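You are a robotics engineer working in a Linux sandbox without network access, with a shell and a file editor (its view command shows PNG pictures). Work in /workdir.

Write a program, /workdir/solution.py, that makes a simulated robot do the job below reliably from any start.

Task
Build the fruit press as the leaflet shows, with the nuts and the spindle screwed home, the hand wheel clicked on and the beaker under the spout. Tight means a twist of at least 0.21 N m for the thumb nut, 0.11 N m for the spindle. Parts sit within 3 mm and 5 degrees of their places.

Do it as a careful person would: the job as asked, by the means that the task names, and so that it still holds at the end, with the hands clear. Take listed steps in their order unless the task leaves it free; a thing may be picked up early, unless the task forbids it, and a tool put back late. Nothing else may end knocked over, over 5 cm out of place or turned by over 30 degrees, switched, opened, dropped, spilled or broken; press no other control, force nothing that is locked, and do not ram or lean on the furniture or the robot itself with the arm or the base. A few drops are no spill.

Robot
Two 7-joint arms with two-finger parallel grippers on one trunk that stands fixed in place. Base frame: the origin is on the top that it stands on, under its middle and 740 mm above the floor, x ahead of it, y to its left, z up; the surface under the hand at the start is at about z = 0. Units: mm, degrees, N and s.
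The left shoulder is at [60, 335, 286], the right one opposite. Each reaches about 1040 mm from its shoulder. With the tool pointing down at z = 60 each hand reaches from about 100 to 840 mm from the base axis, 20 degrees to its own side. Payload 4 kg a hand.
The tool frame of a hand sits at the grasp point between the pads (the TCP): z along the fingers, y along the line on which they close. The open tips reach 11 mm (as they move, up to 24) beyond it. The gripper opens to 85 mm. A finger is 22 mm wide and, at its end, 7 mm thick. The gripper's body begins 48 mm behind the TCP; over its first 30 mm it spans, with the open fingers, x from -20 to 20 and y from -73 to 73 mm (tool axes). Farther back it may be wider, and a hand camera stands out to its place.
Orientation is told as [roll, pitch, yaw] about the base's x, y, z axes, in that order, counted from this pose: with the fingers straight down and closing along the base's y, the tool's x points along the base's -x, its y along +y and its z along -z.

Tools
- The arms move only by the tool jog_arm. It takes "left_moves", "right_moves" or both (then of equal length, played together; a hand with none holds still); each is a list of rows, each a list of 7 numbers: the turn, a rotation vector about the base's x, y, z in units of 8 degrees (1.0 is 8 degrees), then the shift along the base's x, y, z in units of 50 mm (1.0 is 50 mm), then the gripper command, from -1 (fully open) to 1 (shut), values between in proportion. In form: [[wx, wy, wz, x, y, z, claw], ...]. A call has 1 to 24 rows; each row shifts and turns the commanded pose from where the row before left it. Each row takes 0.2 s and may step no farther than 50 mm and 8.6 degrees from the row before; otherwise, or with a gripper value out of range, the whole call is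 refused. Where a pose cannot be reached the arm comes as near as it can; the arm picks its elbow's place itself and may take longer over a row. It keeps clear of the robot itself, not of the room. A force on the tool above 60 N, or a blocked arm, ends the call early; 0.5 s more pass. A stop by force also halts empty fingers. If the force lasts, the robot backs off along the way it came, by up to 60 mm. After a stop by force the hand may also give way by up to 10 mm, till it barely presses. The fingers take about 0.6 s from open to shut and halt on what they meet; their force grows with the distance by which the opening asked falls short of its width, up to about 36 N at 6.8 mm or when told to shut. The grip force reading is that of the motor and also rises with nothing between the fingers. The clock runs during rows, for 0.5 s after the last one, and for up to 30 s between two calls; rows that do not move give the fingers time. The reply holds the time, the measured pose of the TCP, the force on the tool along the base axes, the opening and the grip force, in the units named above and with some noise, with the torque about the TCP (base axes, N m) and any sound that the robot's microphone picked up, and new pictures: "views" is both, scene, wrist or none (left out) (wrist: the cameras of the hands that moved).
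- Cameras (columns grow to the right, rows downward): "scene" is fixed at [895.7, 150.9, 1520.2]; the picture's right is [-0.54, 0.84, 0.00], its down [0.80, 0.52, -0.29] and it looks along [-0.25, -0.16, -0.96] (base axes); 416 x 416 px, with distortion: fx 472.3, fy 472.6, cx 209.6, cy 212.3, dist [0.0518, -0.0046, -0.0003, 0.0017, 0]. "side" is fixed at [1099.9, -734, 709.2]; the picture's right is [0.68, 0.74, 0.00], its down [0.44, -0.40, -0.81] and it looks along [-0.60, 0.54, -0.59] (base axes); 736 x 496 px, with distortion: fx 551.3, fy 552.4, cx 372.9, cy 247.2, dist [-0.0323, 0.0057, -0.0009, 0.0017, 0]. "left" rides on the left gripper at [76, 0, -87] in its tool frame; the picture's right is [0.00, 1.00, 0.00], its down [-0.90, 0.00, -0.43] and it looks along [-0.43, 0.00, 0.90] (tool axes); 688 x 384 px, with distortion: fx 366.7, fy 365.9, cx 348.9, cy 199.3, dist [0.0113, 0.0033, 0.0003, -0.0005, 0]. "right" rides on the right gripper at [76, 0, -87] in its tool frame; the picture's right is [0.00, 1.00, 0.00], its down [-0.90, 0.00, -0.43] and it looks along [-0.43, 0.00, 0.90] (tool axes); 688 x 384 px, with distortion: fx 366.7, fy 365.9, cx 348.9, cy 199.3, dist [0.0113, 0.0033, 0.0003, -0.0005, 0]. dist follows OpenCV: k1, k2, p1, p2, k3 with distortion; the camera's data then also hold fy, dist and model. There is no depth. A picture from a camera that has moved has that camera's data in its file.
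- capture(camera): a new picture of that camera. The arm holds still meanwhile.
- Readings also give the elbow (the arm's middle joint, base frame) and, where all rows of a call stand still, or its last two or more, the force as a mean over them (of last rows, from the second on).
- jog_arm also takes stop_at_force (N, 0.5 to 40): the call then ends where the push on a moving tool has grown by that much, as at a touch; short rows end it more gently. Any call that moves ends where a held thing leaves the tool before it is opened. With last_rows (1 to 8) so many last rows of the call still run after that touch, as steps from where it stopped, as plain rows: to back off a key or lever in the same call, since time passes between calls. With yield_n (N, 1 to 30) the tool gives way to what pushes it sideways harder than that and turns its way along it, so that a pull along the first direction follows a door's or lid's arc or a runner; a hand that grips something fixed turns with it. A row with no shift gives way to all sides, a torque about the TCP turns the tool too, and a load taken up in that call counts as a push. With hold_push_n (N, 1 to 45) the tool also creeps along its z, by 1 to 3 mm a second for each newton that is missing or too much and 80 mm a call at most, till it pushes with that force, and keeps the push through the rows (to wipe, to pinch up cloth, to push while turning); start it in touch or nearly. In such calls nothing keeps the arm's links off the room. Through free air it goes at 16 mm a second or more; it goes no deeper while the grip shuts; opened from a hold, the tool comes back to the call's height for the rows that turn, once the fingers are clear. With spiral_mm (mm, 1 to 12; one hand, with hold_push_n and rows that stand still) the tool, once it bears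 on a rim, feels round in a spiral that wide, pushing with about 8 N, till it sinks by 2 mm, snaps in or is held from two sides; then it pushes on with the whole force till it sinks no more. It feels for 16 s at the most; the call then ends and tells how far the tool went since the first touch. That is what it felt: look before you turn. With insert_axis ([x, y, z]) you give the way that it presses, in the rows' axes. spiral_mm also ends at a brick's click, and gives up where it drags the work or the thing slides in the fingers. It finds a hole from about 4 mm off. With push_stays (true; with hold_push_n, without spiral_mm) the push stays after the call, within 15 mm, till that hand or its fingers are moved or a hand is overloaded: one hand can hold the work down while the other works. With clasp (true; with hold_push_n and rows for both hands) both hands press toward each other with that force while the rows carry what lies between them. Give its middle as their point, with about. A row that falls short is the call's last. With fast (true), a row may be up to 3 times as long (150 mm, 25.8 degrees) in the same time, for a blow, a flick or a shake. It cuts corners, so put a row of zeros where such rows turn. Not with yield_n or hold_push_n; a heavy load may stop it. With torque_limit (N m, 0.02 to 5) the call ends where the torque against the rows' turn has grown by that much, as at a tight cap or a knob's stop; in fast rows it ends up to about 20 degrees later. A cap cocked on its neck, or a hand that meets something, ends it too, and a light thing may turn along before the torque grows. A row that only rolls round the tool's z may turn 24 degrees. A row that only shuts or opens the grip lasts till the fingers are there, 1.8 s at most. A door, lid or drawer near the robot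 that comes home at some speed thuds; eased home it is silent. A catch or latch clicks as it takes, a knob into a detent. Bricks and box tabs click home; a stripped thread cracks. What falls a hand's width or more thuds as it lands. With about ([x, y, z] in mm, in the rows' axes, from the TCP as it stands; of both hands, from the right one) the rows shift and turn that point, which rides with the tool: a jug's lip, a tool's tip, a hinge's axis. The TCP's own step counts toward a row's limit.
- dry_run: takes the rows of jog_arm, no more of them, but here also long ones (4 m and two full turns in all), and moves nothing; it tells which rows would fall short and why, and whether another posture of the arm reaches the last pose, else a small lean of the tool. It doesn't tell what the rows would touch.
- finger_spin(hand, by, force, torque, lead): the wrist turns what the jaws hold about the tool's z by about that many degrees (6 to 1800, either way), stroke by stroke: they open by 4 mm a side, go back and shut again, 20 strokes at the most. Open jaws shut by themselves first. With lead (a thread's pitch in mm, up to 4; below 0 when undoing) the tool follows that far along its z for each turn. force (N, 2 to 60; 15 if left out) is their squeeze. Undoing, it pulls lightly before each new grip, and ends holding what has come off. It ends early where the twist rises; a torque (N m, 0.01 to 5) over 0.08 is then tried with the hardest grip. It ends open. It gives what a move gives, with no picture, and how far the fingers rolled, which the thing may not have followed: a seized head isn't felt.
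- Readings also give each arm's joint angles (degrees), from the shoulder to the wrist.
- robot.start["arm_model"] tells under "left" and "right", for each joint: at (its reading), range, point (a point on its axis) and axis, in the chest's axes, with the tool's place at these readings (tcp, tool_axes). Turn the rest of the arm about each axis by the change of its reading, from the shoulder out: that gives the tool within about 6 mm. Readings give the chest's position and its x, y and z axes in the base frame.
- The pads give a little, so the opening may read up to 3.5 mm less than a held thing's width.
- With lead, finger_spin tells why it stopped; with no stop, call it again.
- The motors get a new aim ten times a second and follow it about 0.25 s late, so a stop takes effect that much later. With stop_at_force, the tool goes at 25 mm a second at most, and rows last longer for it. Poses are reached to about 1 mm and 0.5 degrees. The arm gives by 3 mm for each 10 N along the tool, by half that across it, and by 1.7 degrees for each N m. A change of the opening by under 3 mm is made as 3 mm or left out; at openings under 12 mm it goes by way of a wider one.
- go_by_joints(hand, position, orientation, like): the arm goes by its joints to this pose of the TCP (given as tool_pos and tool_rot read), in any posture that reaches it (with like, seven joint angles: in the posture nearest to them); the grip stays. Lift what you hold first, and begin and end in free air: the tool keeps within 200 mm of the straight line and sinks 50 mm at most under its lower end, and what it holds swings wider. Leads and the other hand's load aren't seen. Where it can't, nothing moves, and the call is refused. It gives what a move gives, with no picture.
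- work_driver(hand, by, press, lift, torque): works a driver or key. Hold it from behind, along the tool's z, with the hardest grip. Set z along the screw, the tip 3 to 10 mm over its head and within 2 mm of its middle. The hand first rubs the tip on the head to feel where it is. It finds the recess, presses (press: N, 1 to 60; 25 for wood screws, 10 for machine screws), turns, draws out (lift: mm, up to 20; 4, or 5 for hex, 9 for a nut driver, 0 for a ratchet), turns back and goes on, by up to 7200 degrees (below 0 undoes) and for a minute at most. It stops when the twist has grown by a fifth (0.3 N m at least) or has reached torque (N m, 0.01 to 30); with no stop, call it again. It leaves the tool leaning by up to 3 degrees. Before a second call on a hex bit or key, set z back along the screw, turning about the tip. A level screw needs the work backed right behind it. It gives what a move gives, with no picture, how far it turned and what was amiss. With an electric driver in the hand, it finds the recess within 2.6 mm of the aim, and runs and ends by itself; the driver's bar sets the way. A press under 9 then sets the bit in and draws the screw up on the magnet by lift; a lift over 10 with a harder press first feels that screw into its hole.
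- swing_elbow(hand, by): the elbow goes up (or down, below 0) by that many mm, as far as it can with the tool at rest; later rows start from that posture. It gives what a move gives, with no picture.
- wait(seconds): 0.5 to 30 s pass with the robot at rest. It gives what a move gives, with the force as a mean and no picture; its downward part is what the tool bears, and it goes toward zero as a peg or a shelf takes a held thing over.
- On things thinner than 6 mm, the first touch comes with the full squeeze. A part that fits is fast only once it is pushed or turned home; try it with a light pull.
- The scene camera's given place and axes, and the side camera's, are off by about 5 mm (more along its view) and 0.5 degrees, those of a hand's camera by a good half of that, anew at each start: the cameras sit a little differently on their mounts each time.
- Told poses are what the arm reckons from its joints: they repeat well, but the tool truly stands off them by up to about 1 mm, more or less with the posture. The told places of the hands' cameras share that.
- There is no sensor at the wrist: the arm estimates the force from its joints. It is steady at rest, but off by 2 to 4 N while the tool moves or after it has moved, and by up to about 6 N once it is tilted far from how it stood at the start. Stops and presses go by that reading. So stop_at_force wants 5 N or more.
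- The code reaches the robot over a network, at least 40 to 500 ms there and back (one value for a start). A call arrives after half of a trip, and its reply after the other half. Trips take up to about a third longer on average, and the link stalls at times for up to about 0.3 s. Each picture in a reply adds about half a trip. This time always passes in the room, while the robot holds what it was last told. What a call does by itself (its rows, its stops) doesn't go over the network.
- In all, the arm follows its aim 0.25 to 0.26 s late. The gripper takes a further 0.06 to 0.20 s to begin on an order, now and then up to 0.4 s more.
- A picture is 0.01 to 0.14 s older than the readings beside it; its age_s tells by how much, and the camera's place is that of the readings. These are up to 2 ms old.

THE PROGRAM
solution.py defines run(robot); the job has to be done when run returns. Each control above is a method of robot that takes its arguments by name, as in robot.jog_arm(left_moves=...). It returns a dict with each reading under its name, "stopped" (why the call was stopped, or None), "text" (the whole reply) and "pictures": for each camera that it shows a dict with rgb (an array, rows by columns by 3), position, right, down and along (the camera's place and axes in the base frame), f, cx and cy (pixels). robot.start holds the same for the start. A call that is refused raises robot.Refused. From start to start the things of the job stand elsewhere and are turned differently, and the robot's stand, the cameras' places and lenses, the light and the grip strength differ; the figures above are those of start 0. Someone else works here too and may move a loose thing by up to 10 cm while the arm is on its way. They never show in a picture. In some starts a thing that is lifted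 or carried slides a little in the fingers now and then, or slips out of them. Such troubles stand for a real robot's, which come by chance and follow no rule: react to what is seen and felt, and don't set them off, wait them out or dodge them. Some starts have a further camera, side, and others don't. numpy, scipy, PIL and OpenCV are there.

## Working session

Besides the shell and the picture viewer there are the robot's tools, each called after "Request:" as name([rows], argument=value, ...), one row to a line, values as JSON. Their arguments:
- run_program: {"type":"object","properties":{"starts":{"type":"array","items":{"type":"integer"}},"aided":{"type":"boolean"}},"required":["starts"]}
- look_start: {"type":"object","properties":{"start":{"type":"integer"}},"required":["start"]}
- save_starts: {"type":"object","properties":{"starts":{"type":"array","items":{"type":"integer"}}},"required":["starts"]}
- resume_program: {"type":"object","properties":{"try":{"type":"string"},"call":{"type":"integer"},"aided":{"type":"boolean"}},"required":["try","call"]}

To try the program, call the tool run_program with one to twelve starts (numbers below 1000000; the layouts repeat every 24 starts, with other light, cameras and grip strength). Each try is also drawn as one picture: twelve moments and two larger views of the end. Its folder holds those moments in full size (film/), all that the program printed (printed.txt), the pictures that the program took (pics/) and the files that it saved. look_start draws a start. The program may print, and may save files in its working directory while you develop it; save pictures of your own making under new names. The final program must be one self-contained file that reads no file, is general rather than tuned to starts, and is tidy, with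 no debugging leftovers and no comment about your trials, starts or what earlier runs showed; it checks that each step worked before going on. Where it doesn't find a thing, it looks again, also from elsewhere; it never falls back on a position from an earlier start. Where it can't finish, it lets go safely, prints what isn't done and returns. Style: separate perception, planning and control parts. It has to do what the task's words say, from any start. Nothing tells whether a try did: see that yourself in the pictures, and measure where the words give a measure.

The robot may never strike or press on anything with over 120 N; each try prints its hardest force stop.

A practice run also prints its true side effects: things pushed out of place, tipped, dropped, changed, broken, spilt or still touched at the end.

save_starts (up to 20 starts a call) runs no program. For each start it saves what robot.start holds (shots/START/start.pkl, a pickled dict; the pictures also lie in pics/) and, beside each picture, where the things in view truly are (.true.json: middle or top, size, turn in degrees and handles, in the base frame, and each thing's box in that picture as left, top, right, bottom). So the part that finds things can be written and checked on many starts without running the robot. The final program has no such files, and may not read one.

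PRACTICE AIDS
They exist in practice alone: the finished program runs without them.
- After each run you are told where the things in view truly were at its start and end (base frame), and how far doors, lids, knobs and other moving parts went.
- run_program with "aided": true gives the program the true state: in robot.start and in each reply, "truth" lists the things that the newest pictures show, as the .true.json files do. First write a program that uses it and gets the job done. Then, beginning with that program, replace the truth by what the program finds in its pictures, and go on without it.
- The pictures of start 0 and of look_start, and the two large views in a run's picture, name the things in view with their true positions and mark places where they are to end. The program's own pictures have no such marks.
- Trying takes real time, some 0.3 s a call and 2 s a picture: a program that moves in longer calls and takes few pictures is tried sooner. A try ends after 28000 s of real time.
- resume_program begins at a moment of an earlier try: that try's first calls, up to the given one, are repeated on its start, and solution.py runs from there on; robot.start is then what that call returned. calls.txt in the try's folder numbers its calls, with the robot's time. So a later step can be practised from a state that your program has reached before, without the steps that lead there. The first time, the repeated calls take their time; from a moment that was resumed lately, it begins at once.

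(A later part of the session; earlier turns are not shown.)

Request:
run_program(starts=[97,98,99,100,101,102,103,104,105,106,107,120])

```text
start 97: the program ran to its end; ended at 1375 s after 333 calls; force stops 0; side effects: none; picture: runs/020_start97/film.png
truly, at the start (base frame, mm): fruit press base middle [552.0, 243.0, 123.0], turned 94.0 degrees; stave middle [741.0, -93.0, 57.0], turned -81.0 degrees; stave middle [733.0, -42.0, 57.0], turned -81.0 degrees; stave middle [724.0, 10.0, 57.0], turned -81.0 degrees; stave middle [716.0, 61.0, 57.0], turned -81.0 degrees; stave middle [686.0, -102.0, 57.0], turned -81.0 degrees; stave middle [678.0, -51.0, 57.0], turned -81.0 degrees; stave middle [669.0, 0.0, 57.0], turned -81.0 degrees; stave middle [661.0, 52.0, 57.0], turned -81.0 degrees; black hoop middle [419.0, 460.0, 8.0], turned 85.0 degrees; brass hoop middle [510.0, 30.0, 8.0], turned 88.0 degrees; plunger middle [508.0, -103.0, 51.0], turned 64.0 degrees; cross beam middle [710.0, 575.0, 10.0], turned 90.0 degrees; juice beaker middle [739.0, 316.0, 24.0], turned 56.0 degrees; thumb nut middle [599.0, 479.0, 12.0], turned 98.0 degrees; thumb nut middle [645.0, 422.0, 12.0], turned 81.0 degrees
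truly, at the end (base frame, mm): fruit press base middle [552.0, 243.0, 123.0], turned 94.0 degrees; stave middle [526.0, 190.0, 127.0], turned -176.0 degrees; stave middle [518.0, 292.0, 127.0], turned 4.0 degrees; stave middle [471.0, 237.0, 127.0], turned 95.0 degrees; stave middle [561.0, 207.0, 127.0], turned -131.0 degrees; stave middle [573.0, 244.0, 127.0], turned -86.0 degrees; stave middle [556.0, 279.0, 127.0], turned -41.0 degrees; stave middle [484.0, 274.0, 127.0], turned 49.0 degrees; stave middle [489.0, 202.0, 127.0], turned 139.0 degrees; black hoop middle [522.0, 241.0, 118.0], turned 95.0 degrees; brass hoop middle [523.0, 241.0, 162.0], turned 94.0 degrees; plunger middle [523.0, 241.0, 141.0], turned 98.0 degrees; cross beam middle [523.0, 241.0, 225.0], turned -86.0 degrees; juice beaker middle [626.0, 248.0, 36.0], turned 149.0 degrees; thumb nut middle [515.0, 342.0, 247.0], turned 63.0 degrees; thumb nut middle [529.0, 139.0, 247.0], turned 16.0 degrees
333 The press is built.
built 17 calls 333 real 3556 cpu 174

start 98: the program ran to its end; ended at 1608 s after 382 calls; force stops 0; side effects: none; picture: runs/020_start98/film.png
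truly, at the start (base frame, mm): fruit press base middle [521.0, 249.0, 123.0], turned 103.0 degrees; stave middle [731.0, -137.0, 57.0], turned -100.0 degrees; stave middle [740.0, -86.0, 57.0], turned -100.0 degrees; stave middle [749.0, -35.0, 57.0], turned -100.0 degrees; stave middle [758.0, 17.0, 57.0], turned -100.0 degrees; stave middle [676.0, -128.0, 57.0], turned -100.0 degrees; stave middle [685.0, -76.0, 57.0], turned -100.0 degrees; stave middle [693.0, -25.0, 57.0], turned -100.0 degrees; stave middle [702.0, 26.0, 57.0], turned -100.0 degrees; black hoop middle [476.0, 478.0, 8.0], turned 89.0 degrees; brass hoop middle [525.0, 14.0, 8.0], turned 90.0 degrees; plunger middle [537.0, -151.0, 51.0], turned 106.0 degrees; cross beam middle [732.0, 587.0, 10.0], turned 94.0 degrees; juice beaker middle [707.0, 244.0, 24.0], turned 61.0 degrees; thumb nut middle [699.0, 408.0, 12.0], turned 110.0 degrees; thumb nut middle [670.0, 512.0, 12.0], turned 80.0 degrees
truly, at the end (base frame, mm): fruit press base middle [521.0, 249.0, 123.0], turned 103.0 degrees; stave middle [504.0, 192.0, 127.0], turned -168.0 degrees; stave middle [482.0, 292.0, 127.0], turned 13.0 degrees; stave middle [543.0, 253.0, 127.0], turned -77.0 degrees; stave middle [450.0, 270.0, 127.0], turned 58.0 degrees; stave middle [443.0, 231.0, 127.0], turned 103.0 degrees; stave middle [466.0, 199.0, 127.0], turned 148.0 degrees; stave middle [520.0, 286.0, 127.0], turned -32.0 degrees; stave middle [536.0, 215.0, 127.0], turned -123.0 degrees; black hoop middle [493.0, 242.0, 118.0], turned 102.0 degrees; brass hoop middle [493.0, 242.0, 162.0], turned 102.0 degrees; plunger middle [493.0, 242.0, 141.0], turned 133.0 degrees; cross beam middle [493.0, 242.0, 225.0], turned -78.0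 degrees; juice beaker middle [596.0, 265.0, 36.0], turned 163.0 degrees; thumb nut middle [515.0, 143.0, 247.0], turned 67.0 degrees; thumb nut middle [471.0, 342.0, 247.0], turned 37.0 degrees
197 Trying again, as the black hoop is not where it should be.
382 The press is built.
built 17 calls 382 real 3900 cpu 224

start 99: the program ran to its end; ended at 1390 s after 357 calls; force stops 0; side effects: none; picture: runs/020_start99/film.png
truly, at the start (base frame, mm): fruit press base middle [586.0, 242.0, 123.0], turned 91.0 degrees; stave middle [726.0, -104.0, 57.0], turned -95.0 degrees; stave middle [730.0, -52.0, 57.0], turned -95.0 degrees; stave middle [735.0, 0.0, 57.0], turned -95.0 degrees; stave middle [739.0, 52.0, 57.0], turned -95.0 degrees; stave middle [670.0, -99.0, 57.0], turned -95.0 degrees; stave middle [674.0, -47.0, 57.0], turned -95.0 degrees; stave middle [679.0, 5.0, 57.0], turned -95.0 degrees; stave middle [683.0, 57.0, 57.0], turned -95.0 degrees; black hoop middle [495.0, 447.0, 8.0], turned 89.0 degrees; brass hoop middle [481.0, 41.0, 8.0], turned 90.0 degrees; plunger middle [429.0, -110.0, 51.0], turned 103.0 degrees; cross beam middle [749.0, 542.0, 10.0], turned 87.0 degrees; juice beaker middle [737.0, 355.0, 24.0], turned 88.0 degrees; thumb nut middle [674.0, 433.0, 12.0], turned 106.0 degrees; thumb nut middle [630.0, 485.0, 12.0], turned 93.0 degrees
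truly, at the end (base frame, mm): fruit press base middle [587.0, 242.0, 123.0], turned 91.0 degrees; stave middle [558.0, 191.0, 127.0], turned -179.0 degrees; stave middle [556.0, 293.0, 127.0], turned 1.0 degrees; stave middle [608.0, 243.0, 127.0], turned -89.0 degrees; stave middle [522.0, 205.0, 127.0], turned 136.0 degrees; stave middle [506.0, 241.0, 127.0], turned 91.0 degrees; stave middle [593.0, 279.0, 127.0], turned -44.0 degrees; stave middle [594.0, 207.0, 127.0], turned -133.0 degrees; stave middle [520.0, 278.0, 127.0], turned 46.0 degrees; black hoop middle [557.0, 242.0, 118.0], turned 91.0 degrees; brass hoop middle [558.0, 242.0, 162.0], turned 91.0 degrees; plunger middle [558.0, 242.0, 141.0], turned 134.0 degrees; cross beam middle [558.0, 242.0, 225.0], turned 91.0 degrees; juice beaker middle [663.0, 243.0, 36.0], turned -150.0 degrees; thumb nut middle [559.0, 140.0, 247.0], turned 54.0 degrees; thumb nut middle [555.0, 344.0, 247.0], turned 54.0 degrees
357 The press is built.
built 17 calls 357 real 3343 cpu 180

start 100: the program ran to its end; ended at 1590 s after 383 calls; force stops 0; side effects: none; picture: runs/020_start100/film.png
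truly, at the start (base frame, mm): fruit press base middle [566.0, 271.0, 123.0], turned 89.0 degrees; stave middle [735.0, -122.0, 57.0], turned -83.0 degrees; stave middle [729.0, -71.0, 57.0], turned -83.0 degrees; stave middle [722.0, -19.0, 57.0], turned -83.0 degrees; stave middle [715.0, 32.0, 57.0], turned -83.0 degrees; stave middle [680.0, -130.0, 57.0], turned -83.0 degrees; stave middle [673.0, -78.0, 57.0], turned -83.0 degrees; stave middle [666.0, -27.0, 57.0], turned -83.0 degrees; stave middle [660.0, 25.0, 57.0], turned -83.0 degrees; black hoop middle [508.0, 490.0, 8.0], turned 91.0 degrees; brass hoop middle [471.0, 9.0, 8.0], turned 90.0 degrees; plunger middle [446.0, -135.0, 51.0], turned 64.0 degrees; cross beam middle [724.0, 581.0, 10.0], turned 92.0 degrees; juice beaker middle [741.0, 321.0, 24.0], turned 64.0 degrees; thumb nut middle [736.0, 422.0, 12.0], turned 112.0 degrees; thumb nut middle [647.0, 467.0, 12.0], turned 77.0 degrees
truly, at the end (base frame, mm): fruit press base middle [566.0, 271.0, 123.0], turned 89.0 degrees; stave middle [536.0, 221.0, 127.0], turned 179.0 degrees; stave middle [538.0, 323.0, 127.0], turned -1.0 degrees; stave middle [486.0, 273.0, 127.0], turned 89.0 degrees; stave middle [572.0, 235.0, 127.0], turned -136.0 degrees; stave middle [588.0, 270.0, 127.0], turned -91.0 degrees; stave middle [573.0, 307.0, 127.0], turned -47.0 degrees; stave middle [501.0, 309.0, 127.0], turned 43.0 degrees; stave middle [500.0, 237.0, 127.0], turned 134.0 degrees; black hoop middle [536.0, 272.0, 118.0], turned 89.0 degrees; brass hoop middle [537.0, 272.0, 162.0], turned 88.0 degrees; plunger middle [537.0, 272.0, 141.0], turned 108.0 degrees; cross beam middle [537.0, 272.0, 225.0], turned -91.0 degrees; juice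 beaker middle [643.0, 270.0, 36.0], turned -28.0 degrees; thumb nut middle [534.0, 170.0, 247.0], turned 71.0 degrees; thumb nut middle [539.0, 374.0, 247.0], turned 1.0 degrees
76 Trying again, as the stave is not where it should be.
216 Trying again, as the brass hoop is not where it should be.
383 The press is built.
built 17 calls 383 real 4015 cpu 242

start 101: the program ran to its end; ended at 1468 s after 356 calls; force stops 0; side effects: none; picture: runs/020_start101/film.png
truly, at the start (base frame, mm): fruit press base middle [507.0, 258.0, 123.0], turned 90.0 degrees; stave middle [723.0, -30.0, 57.0], turned -97.0 degrees; stave middle [730.0, 22.0, 57.0], turned -97.0 degrees; stave middle [737.0, 73.0, 57.0], turned -97.0 degrees; stave middle [743.0, 125.0, 57.0], turned -97.0 degrees; stave middle [668.0, -22.0, 57.0], turned -97.0 degrees; stave middle [674.0, 29.0, 57.0], turned -97.0 degrees; stave middle [681.0, 81.0, 57.0], turned -97.0 degrees; stave middle [688.0, 132.0, 57.0], turned -97.0 degrees; black hoop middle [503.0, 471.0, 8.0], turned 85.0 degrees; brass hoop middle [503.0, 37.0, 8.0], turned 80.0 degrees; plunger middle [502.0, -119.0, 51.0], turned 61.0 degrees; cross beam middle [726.0, 595.0, 10.0], turned 81.0 degrees; juice beaker middle [747.0, 279.0, 24.0], turned 96.0 degrees; thumb nut middle [653.0, 331.0, 12.0], turned 72.0 degrees; thumb nut middle [657.0, 429.0, 12.0], turned 128.0 degrees
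truly, at the end (base frame, mm): fruit press base middle [507.0, 258.0, 123.0], turned 90.0 degrees; stave middle [477.0, 207.0, 127.0], turned 180.0 degrees; stave middle [478.0, 309.0, 127.0], turned 0.0 degrees; stave middle [528.0, 258.0, 127.0], turned -90.0 degrees; stave middle [427.0, 258.0, 127.0], turned 90.0 degrees; stave middle [514.0, 294.0, 127.0], turned -45.0 degrees; stave middle [513.0, 222.0, 127.0], turned -135.0 degrees; stave middle [441.0, 294.0, 127.0], turned 45.0 degrees; stave middle [441.0, 222.0, 127.0], turned 135.0 degrees; black hoop middle [477.0, 258.0, 118.0], turned 90.0 degrees; brass hoop middle [478.0, 258.0, 162.0], turned 90.0 degrees; plunger middle [478.0, 258.0, 141.0], turned 84.0 degrees; cross beam middle [478.0, 258.0, 225.0], turned -90.0 degrees; juice beaker middle [583.0, 257.0, 36.0], turned 4.0 degrees; thumb nut middle [478.0, 360.0, 247.0], turned 47.0 degrees; thumb nut middle [477.0, 156.0, 247.0], turned 58.0 degrees
197 Trying again, as the plunger is not where it should be.
356 The press is built.
built 17 calls 356 real 3534 cpu 219

start 102: the program ran to its end; ended at 1472 s after 353 calls; force stops 0; side effects: none; picture: runs/020_start102/film.png
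truly, at the start (base frame, mm): fruit press base middle [561.0, 263.0, 123.0], turned 88.0 degrees; stave middle [703.0, -108.0, 57.0], turned -95.0 degrees; stave middle [708.0, -56.0, 57.0], turned -95.0 degrees; stave middle [713.0, -4.0, 57.0], turned -95.0 degrees; stave middle [718.0, 48.0, 57.0], turned -95.0 degrees; stave middle [647.0, -102.0, 57.0], turned -95.0 degrees; stave middle [652.0, -51.0, 57.0], turned -95.0 degrees; stave middle [657.0, 1.0, 57.0], turned -95.0 degrees; stave middle [662.0, 53.0, 57.0], turned -95.0 degrees; black hoop middle [471.0, 509.0, 8.0], turned 84.0 degrees; brass hoop middle [440.0, 37.0, 8.0], turned 102.0 degrees; plunger middle [561.0, -113.0, 51.0], turned 73.0 degrees; cross beam middle [717.0, 603.0, 10.0], turned 85.0 degrees; juice beaker middle [746.0, 222.0, 24.0], turned 71.0 degrees; thumb nut middle [721.0, 449.0, 12.0], turned 66.0 degrees; thumb nut middle [592.0, 497.0, 12.0], turned 99.0 degrees
truly, at the end (base frame, mm): fruit press base middle [561.0, 263.0, 123.0], turned 88.0 degrees; stave middle [530.0, 213.0, 127.0], turned 178.0 degrees; stave middle [533.0, 314.0, 127.0], turned -2.0 degrees; stave middle [582.0, 262.0, 127.0], turned -92.0 degrees; stave middle [568.0, 299.0, 127.0], turned -47.0 degrees; stave middle [481.0, 265.0, 127.0], turned 88.0 degrees; stave middle [566.0, 227.0, 127.0], turned -136.0 degrees; stave middle [497.0, 300.0, 127.0], turned 43.0 degrees; stave middle [495.0, 229.0, 127.0], turned 133.0 degrees; black hoop middle [530.0, 264.0, 118.0], turned 89.0 degrees; brass hoop middle [532.0, 264.0, 162.0], turned 89.0 degrees; plunger middle [532.0, 264.0, 141.0], turned 117.0 degrees; cross beam middle [532.0, 263.0, 225.0], turned -92.0 degrees; juice beaker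 middle [637.0, 260.0, 36.0], turned -21.0 degrees; thumb nut middle [529.0, 162.0, 247.0], turned 6.0 degrees; thumb nut middle [534.0, 366.0, 247.0], turned 50.0 degrees
185 Trying again, as the left arm was stopped: stopped in row 6 (left hand): the held thing left the tool; the commanded pose is now t
353 The press is built.
built 17 calls 353 real 3554 cpu 208

start 103: the program ran to its end; ended at 1422 s after 347 calls; force stops 0; side effects: none; picture: runs/020_start103/film.png
truly, at the start (base frame, mm): fruit press base middle [507.0, 251.0, 123.0], turned 83.0 degrees; stave middle [745.0, -75.0, 57.0], turned -86.0 degrees; stave middle [741.0, -24.0, 57.0], turned -86.0 degrees; stave middle [737.0, 28.0, 57.0], turned -86.0 degrees; stave middle [733.0, 80.0, 57.0], turned -86.0 degrees; stave middle [689.0, -80.0, 57.0], turned -86.0 degrees; stave middle [685.0, -28.0, 57.0], turned -86.0 degrees; stave middle [681.0, 24.0, 57.0], turned -86.0 degrees; stave middle [677.0, 76.0, 57.0], turned -86.0 degrees; black hoop middle [442.0, 468.0, 8.0], turned 88.0 degrees; brass hoop middle [473.0, 27.0, 8.0], turned 90.0 degrees; plunger middle [493.0, -140.0, 51.0], turned 86.0 degrees; cross beam middle [732.0, 547.0, 10.0], turned 98.0 degrees; juice beaker middle [734.0, 342.0, 24.0], turned 102.0 degrees; thumb nut middle [664.0, 322.0, 12.0], turned 97.0 degrees; thumb nut middle [667.0, 507.0, 12.0], turned 93.0 degrees
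truly, at the end (base frame, mm): fruit press base middle [507.0, 251.0, 123.0], turned 83.0 degrees; stave middle [471.0, 205.0, 127.0], turned 172.0 degrees; stave middle [484.0, 305.0, 127.0], turned -8.0 degrees; stave middle [427.0, 262.0, 127.0], turned 83.0 degrees; stave middle [509.0, 215.0, 127.0], turned -142.0 degrees; stave middle [528.0, 248.0, 127.0], turned -97.0 degrees; stave middle [518.0, 286.0, 127.0], turned -52.0 degrees; stave middle [447.0, 295.0, 127.0], turned 38.0 degrees; stave middle [437.0, 224.0, 127.0], turned 128.0 degrees; black hoop middle [478.0, 255.0, 118.0], turned 83.0 degrees; brass hoop middle [478.0, 254.0, 162.0], turned 82.0 degrees; plunger middle [479.0, 255.0, 141.0], turned 123.0 degrees; cross beam middle [478.0, 254.0, 225.0], turned -97.0 degrees; juice beaker middle [582.0, 241.0, 36.0], turned 4.0 degrees; thumb nut middle [491.0, 356.0, 247.0], turned 77.0 degrees; thumb nut middle [464.0, 154.0, 247.0], turned 176.0 degrees
300 Trying again, as the wheel is not where it should be.
347 The press is built.
built 17 calls 347 real 3718 cpu 195

start 104: the program ran to its end; ended at 1370 s after 332 calls; force stops 0; side effects: none; picture: runs/020_start104/film.png
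truly, at the start (base frame, mm): fruit press base middle [563.0, 274.0, 123.0], turned 91.0 degrees; stave middle [757.0, -95.0, 57.0], turned -79.0 degrees; stave middle [748.0, -44.0, 57.0], turned -79.0 degrees; stave middle [738.0, 7.0, 57.0], turned -79.0 degrees; stave middle [728.0, 59.0, 57.0], turned -79.0 degrees; stave middle [702.0, -105.0, 57.0], turned -79.0 degrees; stave middle [693.0, -54.0, 57.0], turned -79.0 degrees; stave middle [683.0, -3.0, 57.0], turned -79.0 degrees; stave middle [673.0, 48.0, 57.0], turned -79.0 degrees; black hoop middle [493.0, 492.0, 8.0], turned 94.0 degrees; brass hoop middle [497.0, 24.0, 8.0], turned 97.0 degrees; plunger middle [515.0, -138.0, 51.0], turned 112.0 degrees; cross beam middle [737.0, 528.0, 10.0], turned 98.0 degrees; juice beaker middle [732.0, 290.0, 24.0], turned 95.0 degrees; thumb nut middle [612.0, 438.0, 12.0], turned 92.0 degrees; thumb nut middle [638.0, 494.0, 12.0], turned 76.0 degrees
truly, at the end (base frame, mm): fruit press base middle [563.0, 274.0, 123.0], turned 91.0 degrees; stave middle [535.0, 222.0, 127.0], turned -179.0 degrees; stave middle [533.0, 324.0, 127.0], turned 2.0 degrees; stave middle [483.0, 272.0, 127.0], turned 92.0 degrees; stave middle [571.0, 238.0, 127.0], turned -134.0 degrees; stave middle [585.0, 274.0, 127.0], turned -89.0 degrees; stave middle [569.0, 310.0, 127.0], turned -44.0 degrees; stave middle [497.0, 308.0, 127.0], turned 46.0 degrees; stave middle [498.0, 237.0, 127.0], turned 136.0 degrees; black hoop middle [534.0, 272.0, 118.0], turned 91.0 degrees; brass hoop middle [534.0, 273.0, 162.0], turned 91.0 degrees; plunger middle [534.0, 273.0, 141.0], turned 143.0 degrees; cross beam middle [534.0, 273.0, 225.0], turned -89.0 degrees; juice beaker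 middle [638.0, 275.0, 36.0], turned -175.0 degrees; thumb nut middle [532.0, 375.0, 247.0], turned -148.0 degrees; thumb nut middle [536.0, 171.0, 247.0], turned 23.0 degrees
332 The press is built.
built 17 calls 332 real 3441 cpu 176

start 105: the program ran to its end; ended at 1431 s after 359 calls; force stops 0; side effects: none; picture: runs/020_start105/film.png
truly, at the start (base frame, mm): fruit press base middle [560.0, 255.0, 123.0], turned 100.0 degrees; stave middle [739.0, -123.0, 57.0], turned -90.0 degrees; stave middle [739.0, -71.0, 57.0], turned -90.0 degrees; stave middle [739.0, -19.0, 57.0], turned -90.0 degrees; stave middle [740.0, 33.0, 57.0], turned -90.0 degrees; stave middle [683.0, -122.0, 57.0], turned -90.0 degrees; stave middle [683.0, -70.0, 57.0], turned -90.0 degrees; stave middle [683.0, -18.0, 57.0], turned -90.0 degrees; stave middle [684.0, 34.0, 57.0], turned -90.0 degrees; black hoop middle [483.0, 489.0, 8.0], turned 96.0 degrees; brass hoop middle [508.0, 11.0, 8.0], turned 94.0 degrees; plunger middle [595.0, -133.0, 51.0], turned 107.0 degrees; cross beam middle [723.0, 576.0, 10.0], turned 91.0 degrees; juice beaker middle [734.0, 355.0, 24.0], turned 100.0 degrees; thumb nut middle [658.0, 440.0, 12.0], turned 98.0 degrees; thumb nut middle [665.0, 512.0, 12.0], turned 65.0 degrees
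truly, at the end (base frame, mm): fruit press base middle [560.0, 255.0, 123.0], turned 100.0 degrees; stave middle [539.0, 200.0, 127.0], turned -171.0 degrees; stave middle [523.0, 300.0, 127.0], turned 9.0 degrees; stave middle [481.0, 242.0, 127.0], turned 100.0 degrees; stave middle [502.0, 208.0, 127.0], turned 145.0 degrees; stave middle [582.0, 259.0, 127.0], turned -80.0 degrees; stave middle [561.0, 292.0, 127.0], turned -36.0 degrees; stave middle [573.0, 221.0, 127.0], turned -125.0 degrees; stave middle [490.0, 280.0, 127.0], turned 55.0 degrees; black hoop middle [531.0, 251.0, 118.0], turned 100.0 degrees; brass hoop middle [531.0, 250.0, 162.0], turned 100.0 degrees; plunger middle [532.0, 251.0, 141.0], turned 147.0 degrees; cross beam middle [532.0, 250.0, 225.0], turned -80.0 degrees; juice beaker middle [635.0, 268.0, 36.0], turned 49.0 degrees; thumb nut middle [514.0, 351.0, 247.0], turned 48.0 degrees; thumb nut middle [548.0, 150.0, 247.0], turned 1.0 degrees
359 The press is built.
built 17 calls 359 real 3477 cpu 186

start 106: the program ran to its end; ended at 1356 s after 365 calls; force stops 0; side effects: none; picture: runs/020_start106/film.png
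truly, at the start (base frame, mm): fruit press base middle [534.0, 249.0, 123.0], turned 79.0 degrees; stave middle [742.0, -88.0, 57.0], turned -81.0 degrees; stave middle [734.0, -37.0, 57.0], turned -81.0 degrees; stave middle [725.0, 15.0, 57.0], turned -81.0 degrees; stave middle [717.0, 66.0, 57.0], turned -81.0 degrees; stave middle [687.0, -97.0, 57.0], turned -81.0 degrees; stave middle [678.0, -46.0, 57.0], turned -81.0 degrees; stave middle [670.0, 6.0, 57.0], turned -81.0 degrees; stave middle [662.0, 57.0, 57.0], turned -81.0 degrees; black hoop middle [455.0, 505.0, 8.0], turned 109.0 degrees; brass hoop middle [511.0, 33.0, 8.0], turned 91.0 degrees; plunger middle [488.0, -103.0, 51.0], turned 83.0 degrees; cross beam middle [732.0, 587.0, 10.0], turned 85.0 degrees; juice beaker middle [708.0, 246.0, 24.0], turned 90.0 degrees; thumb nut middle [722.0, 427.0, 12.0], turned 79.0 degrees; thumb nut middle [648.0, 458.0, 12.0], turned 63.0 degrees
truly, at the end (base frame, mm): fruit press base middle [534.0, 249.0, 123.0], turned 79.0 degrees; stave middle [495.0, 204.0, 127.0], turned 169.0 degrees; stave middle [514.0, 301.0, 128.0], turned -11.0 degrees; stave middle [455.0, 264.0, 127.0], turned 79.0 degrees; stave middle [534.0, 213.0, 127.0], turned -146.0 degrees; stave middle [554.0, 245.0, 127.0], turned -101.0 degrees; stave middle [545.0, 281.0, 128.0], turned -56.0 degrees; stave middle [477.0, 294.0, 127.0], turned 34.0 degrees; stave middle [463.0, 225.0, 127.0], turned 125.0 degrees; black hoop middle [505.0, 253.0, 119.0], turned 80.0 degrees; brass hoop middle [503.0, 248.0, 162.0], turned 81.0 degrees; plunger middle [503.0, 254.0, 141.0], turned 113.0 degrees; cross beam middle [569.0, 340.0, 88.0], turned 12.0 degrees; juice beaker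 middle [708.0, 246.0, 24.0], turned 90.0 degrees; thumb nut middle [722.0, 427.0, 12.0], turned 79.0 degrees; thumb nut middle [648.0, 458.0, 12.0], turned 63.0 degrees
228 Trying again, as the beam is not where it should be.
363 Giving up, as the beam is not to be found.
365 Not fitted: beam, nut, nut, spindle, wheel, beaker.
built 11 calls 365 real 2759 cpu 476

start 107: the program ran to its end; ended at 1394 s after 335 calls; force stops 0; side effects: none; picture: runs/020_start107/film.png
truly, at the start (base frame, mm): fruit press base middle [547.0, 244.0, 123.0], turned 92.0 degrees; stave middle [746.0, -117.0, 57.0], turned -77.0 degrees; stave middle [735.0, -66.0, 57.0], turned -77.0 degrees; stave middle [723.0, -15.0, 57.0], turned -77.0 degrees; stave middle [711.0, 35.0, 57.0], turned -77.0 degrees; stave middle [692.0, -129.0, 57.0], turned -77.0 degrees; stave middle [680.0, -79.0, 57.0], turned -77.0 degrees; stave middle [668.0, -28.0, 57.0], turned -77.0 degrees; stave middle [657.0, 23.0, 57.0], turned -77.0 degrees; black hoop middle [411.0, 451.0, 8.0], turned 86.0 degrees; brass hoop middle [495.0, 31.0, 8.0], turned 85.0 degrees; plunger middle [550.0, -132.0, 51.0], turned 98.0 degrees; cross beam middle [731.0, 544.0, 10.0], turned 89.0 degrees; juice beaker middle [728.0, 229.0, 24.0], turned 83.0 degrees; thumb nut middle [670.0, 414.0, 12.0], turned 83.0 degrees; thumb nut middle [596.0, 438.0, 12.0], turned 113.0 degrees
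truly, at the end (base frame, mm): fruit press base middle [547.0, 244.0, 123.0], turned 92.0 degrees; stave middle [520.0, 192.0, 127.0], turned -178.0 degrees; stave middle [516.0, 293.0, 127.0], turned 2.0 degrees; stave middle [467.0, 241.0, 127.0], turned 92.0 degrees; stave middle [555.0, 208.0, 127.0], turned -133.0 degrees; stave middle [569.0, 245.0, 127.0], turned -88.0 degrees; stave middle [552.0, 280.0, 127.0], turned -43.0 degrees; stave middle [481.0, 278.0, 127.0], turned 46.0 degrees; stave middle [482.0, 205.0, 127.0], turned 137.0 degrees; black hoop middle [518.0, 242.0, 118.0], turned 92.0 degrees; brass hoop middle [518.0, 242.0, 162.0], turned 92.0 degrees; plunger middle [519.0, 243.0, 141.0], turned 130.0 degrees; cross beam middle [518.0, 242.0, 225.0], turned -88.0 degrees; juice beaker middle [623.0, 246.0, 36.0], turned 9.0 degrees; thumb nut middle [521.0, 141.0, 247.0], turned 28.0 degrees; thumb nut middle [514.0, 345.0, 247.0], turned 74.0 degrees
335 The press is built.
built 17 calls 335 real 3421 cpu 171

start 120: the program ran to its end; ended at 1587 s after 356 calls; force stops 0; side effects: none; picture: runs/020_start120/film.png
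truly, at the start (base frame, mm): fruit press base middle [402.0, -80.0, 123.0], turned 133.0 degrees; stave middle [778.0, -250.0, 57.0], turned -40.0 degrees; stave middle [739.0, -216.0, 57.0], turned -40.0 degrees; stave middle [699.0, -183.0, 57.0], turned -40.0 degrees; stave middle [660.0, -149.0, 57.0], turned -40.0 degrees; stave middle [742.0, -293.0, 57.0], turned -40.0 degrees; stave middle [703.0, -259.0, 57.0], turned -40.0 degrees; stave middle [663.0, -225.0, 57.0], turned -40.0 degrees; stave middle [623.0, -192.0, 57.0], turned -40.0 degrees; black hoop middle [226.0, 31.0, 8.0], turned 137.0 degrees; brass hoop middle [510.0, -269.0, 8.0], turned 140.0 degrees; plunger middle [577.0, -403.0, 51.0], turned 159.0 degrees; cross beam middle [270.0, 264.0, 10.0], turned 137.0 degrees; juice beaker middle [462.0, 70.0, 24.0], turned 139.0 degrees; thumb nut middle [384.0, 133.0, 12.0], turned 119.0 degrees; thumb nut middle [305.0, 128.0, 12.0], turned 123.0 degrees
truly, at the end (base frame, mm): fruit press base middle [402.0, -80.0, 123.0], turned 133.0 degrees; stave middle [416.0, -137.0, 127.0], turned -136.0 degrees; stave middle [346.0, -63.0, 127.0], turned 43.0 degrees; stave middle [344.0, -135.0, 127.0], turned 133.0 degrees; stave middle [432.0, -102.0, 127.0], turned -91.0 degrees; stave middle [418.0, -66.0, 127.0], turned -47.0 degrees; stave middle [383.0, -49.0, 127.0], turned -2.0 degrees; stave middle [330.0, -98.0, 127.0], turned 88.0 degrees; stave middle [380.0, -151.0, 127.0], turned 178.0 degrees; black hoop middle [381.0, -101.0, 118.0], turned 134.0 degrees; brass hoop middle [381.0, -99.0, 162.0], turned 134.0 degrees; plunger middle [381.0, -99.0, 141.0], turned -142.0 degrees; cross beam middle [381.0, -100.0, 225.0], turned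 -47.0 degrees; juice beaker middle [457.0, -28.0, 36.0], turned 138.0 degrees; thumb nut middle [451.0, -174.0, 247.0], turned 57.0 degrees; thumb nut middle [311.0, -26.0, 247.0], turned 90.0 degrees
356 The press is built.
built 17 calls 356 real 3630 cpu 187
```

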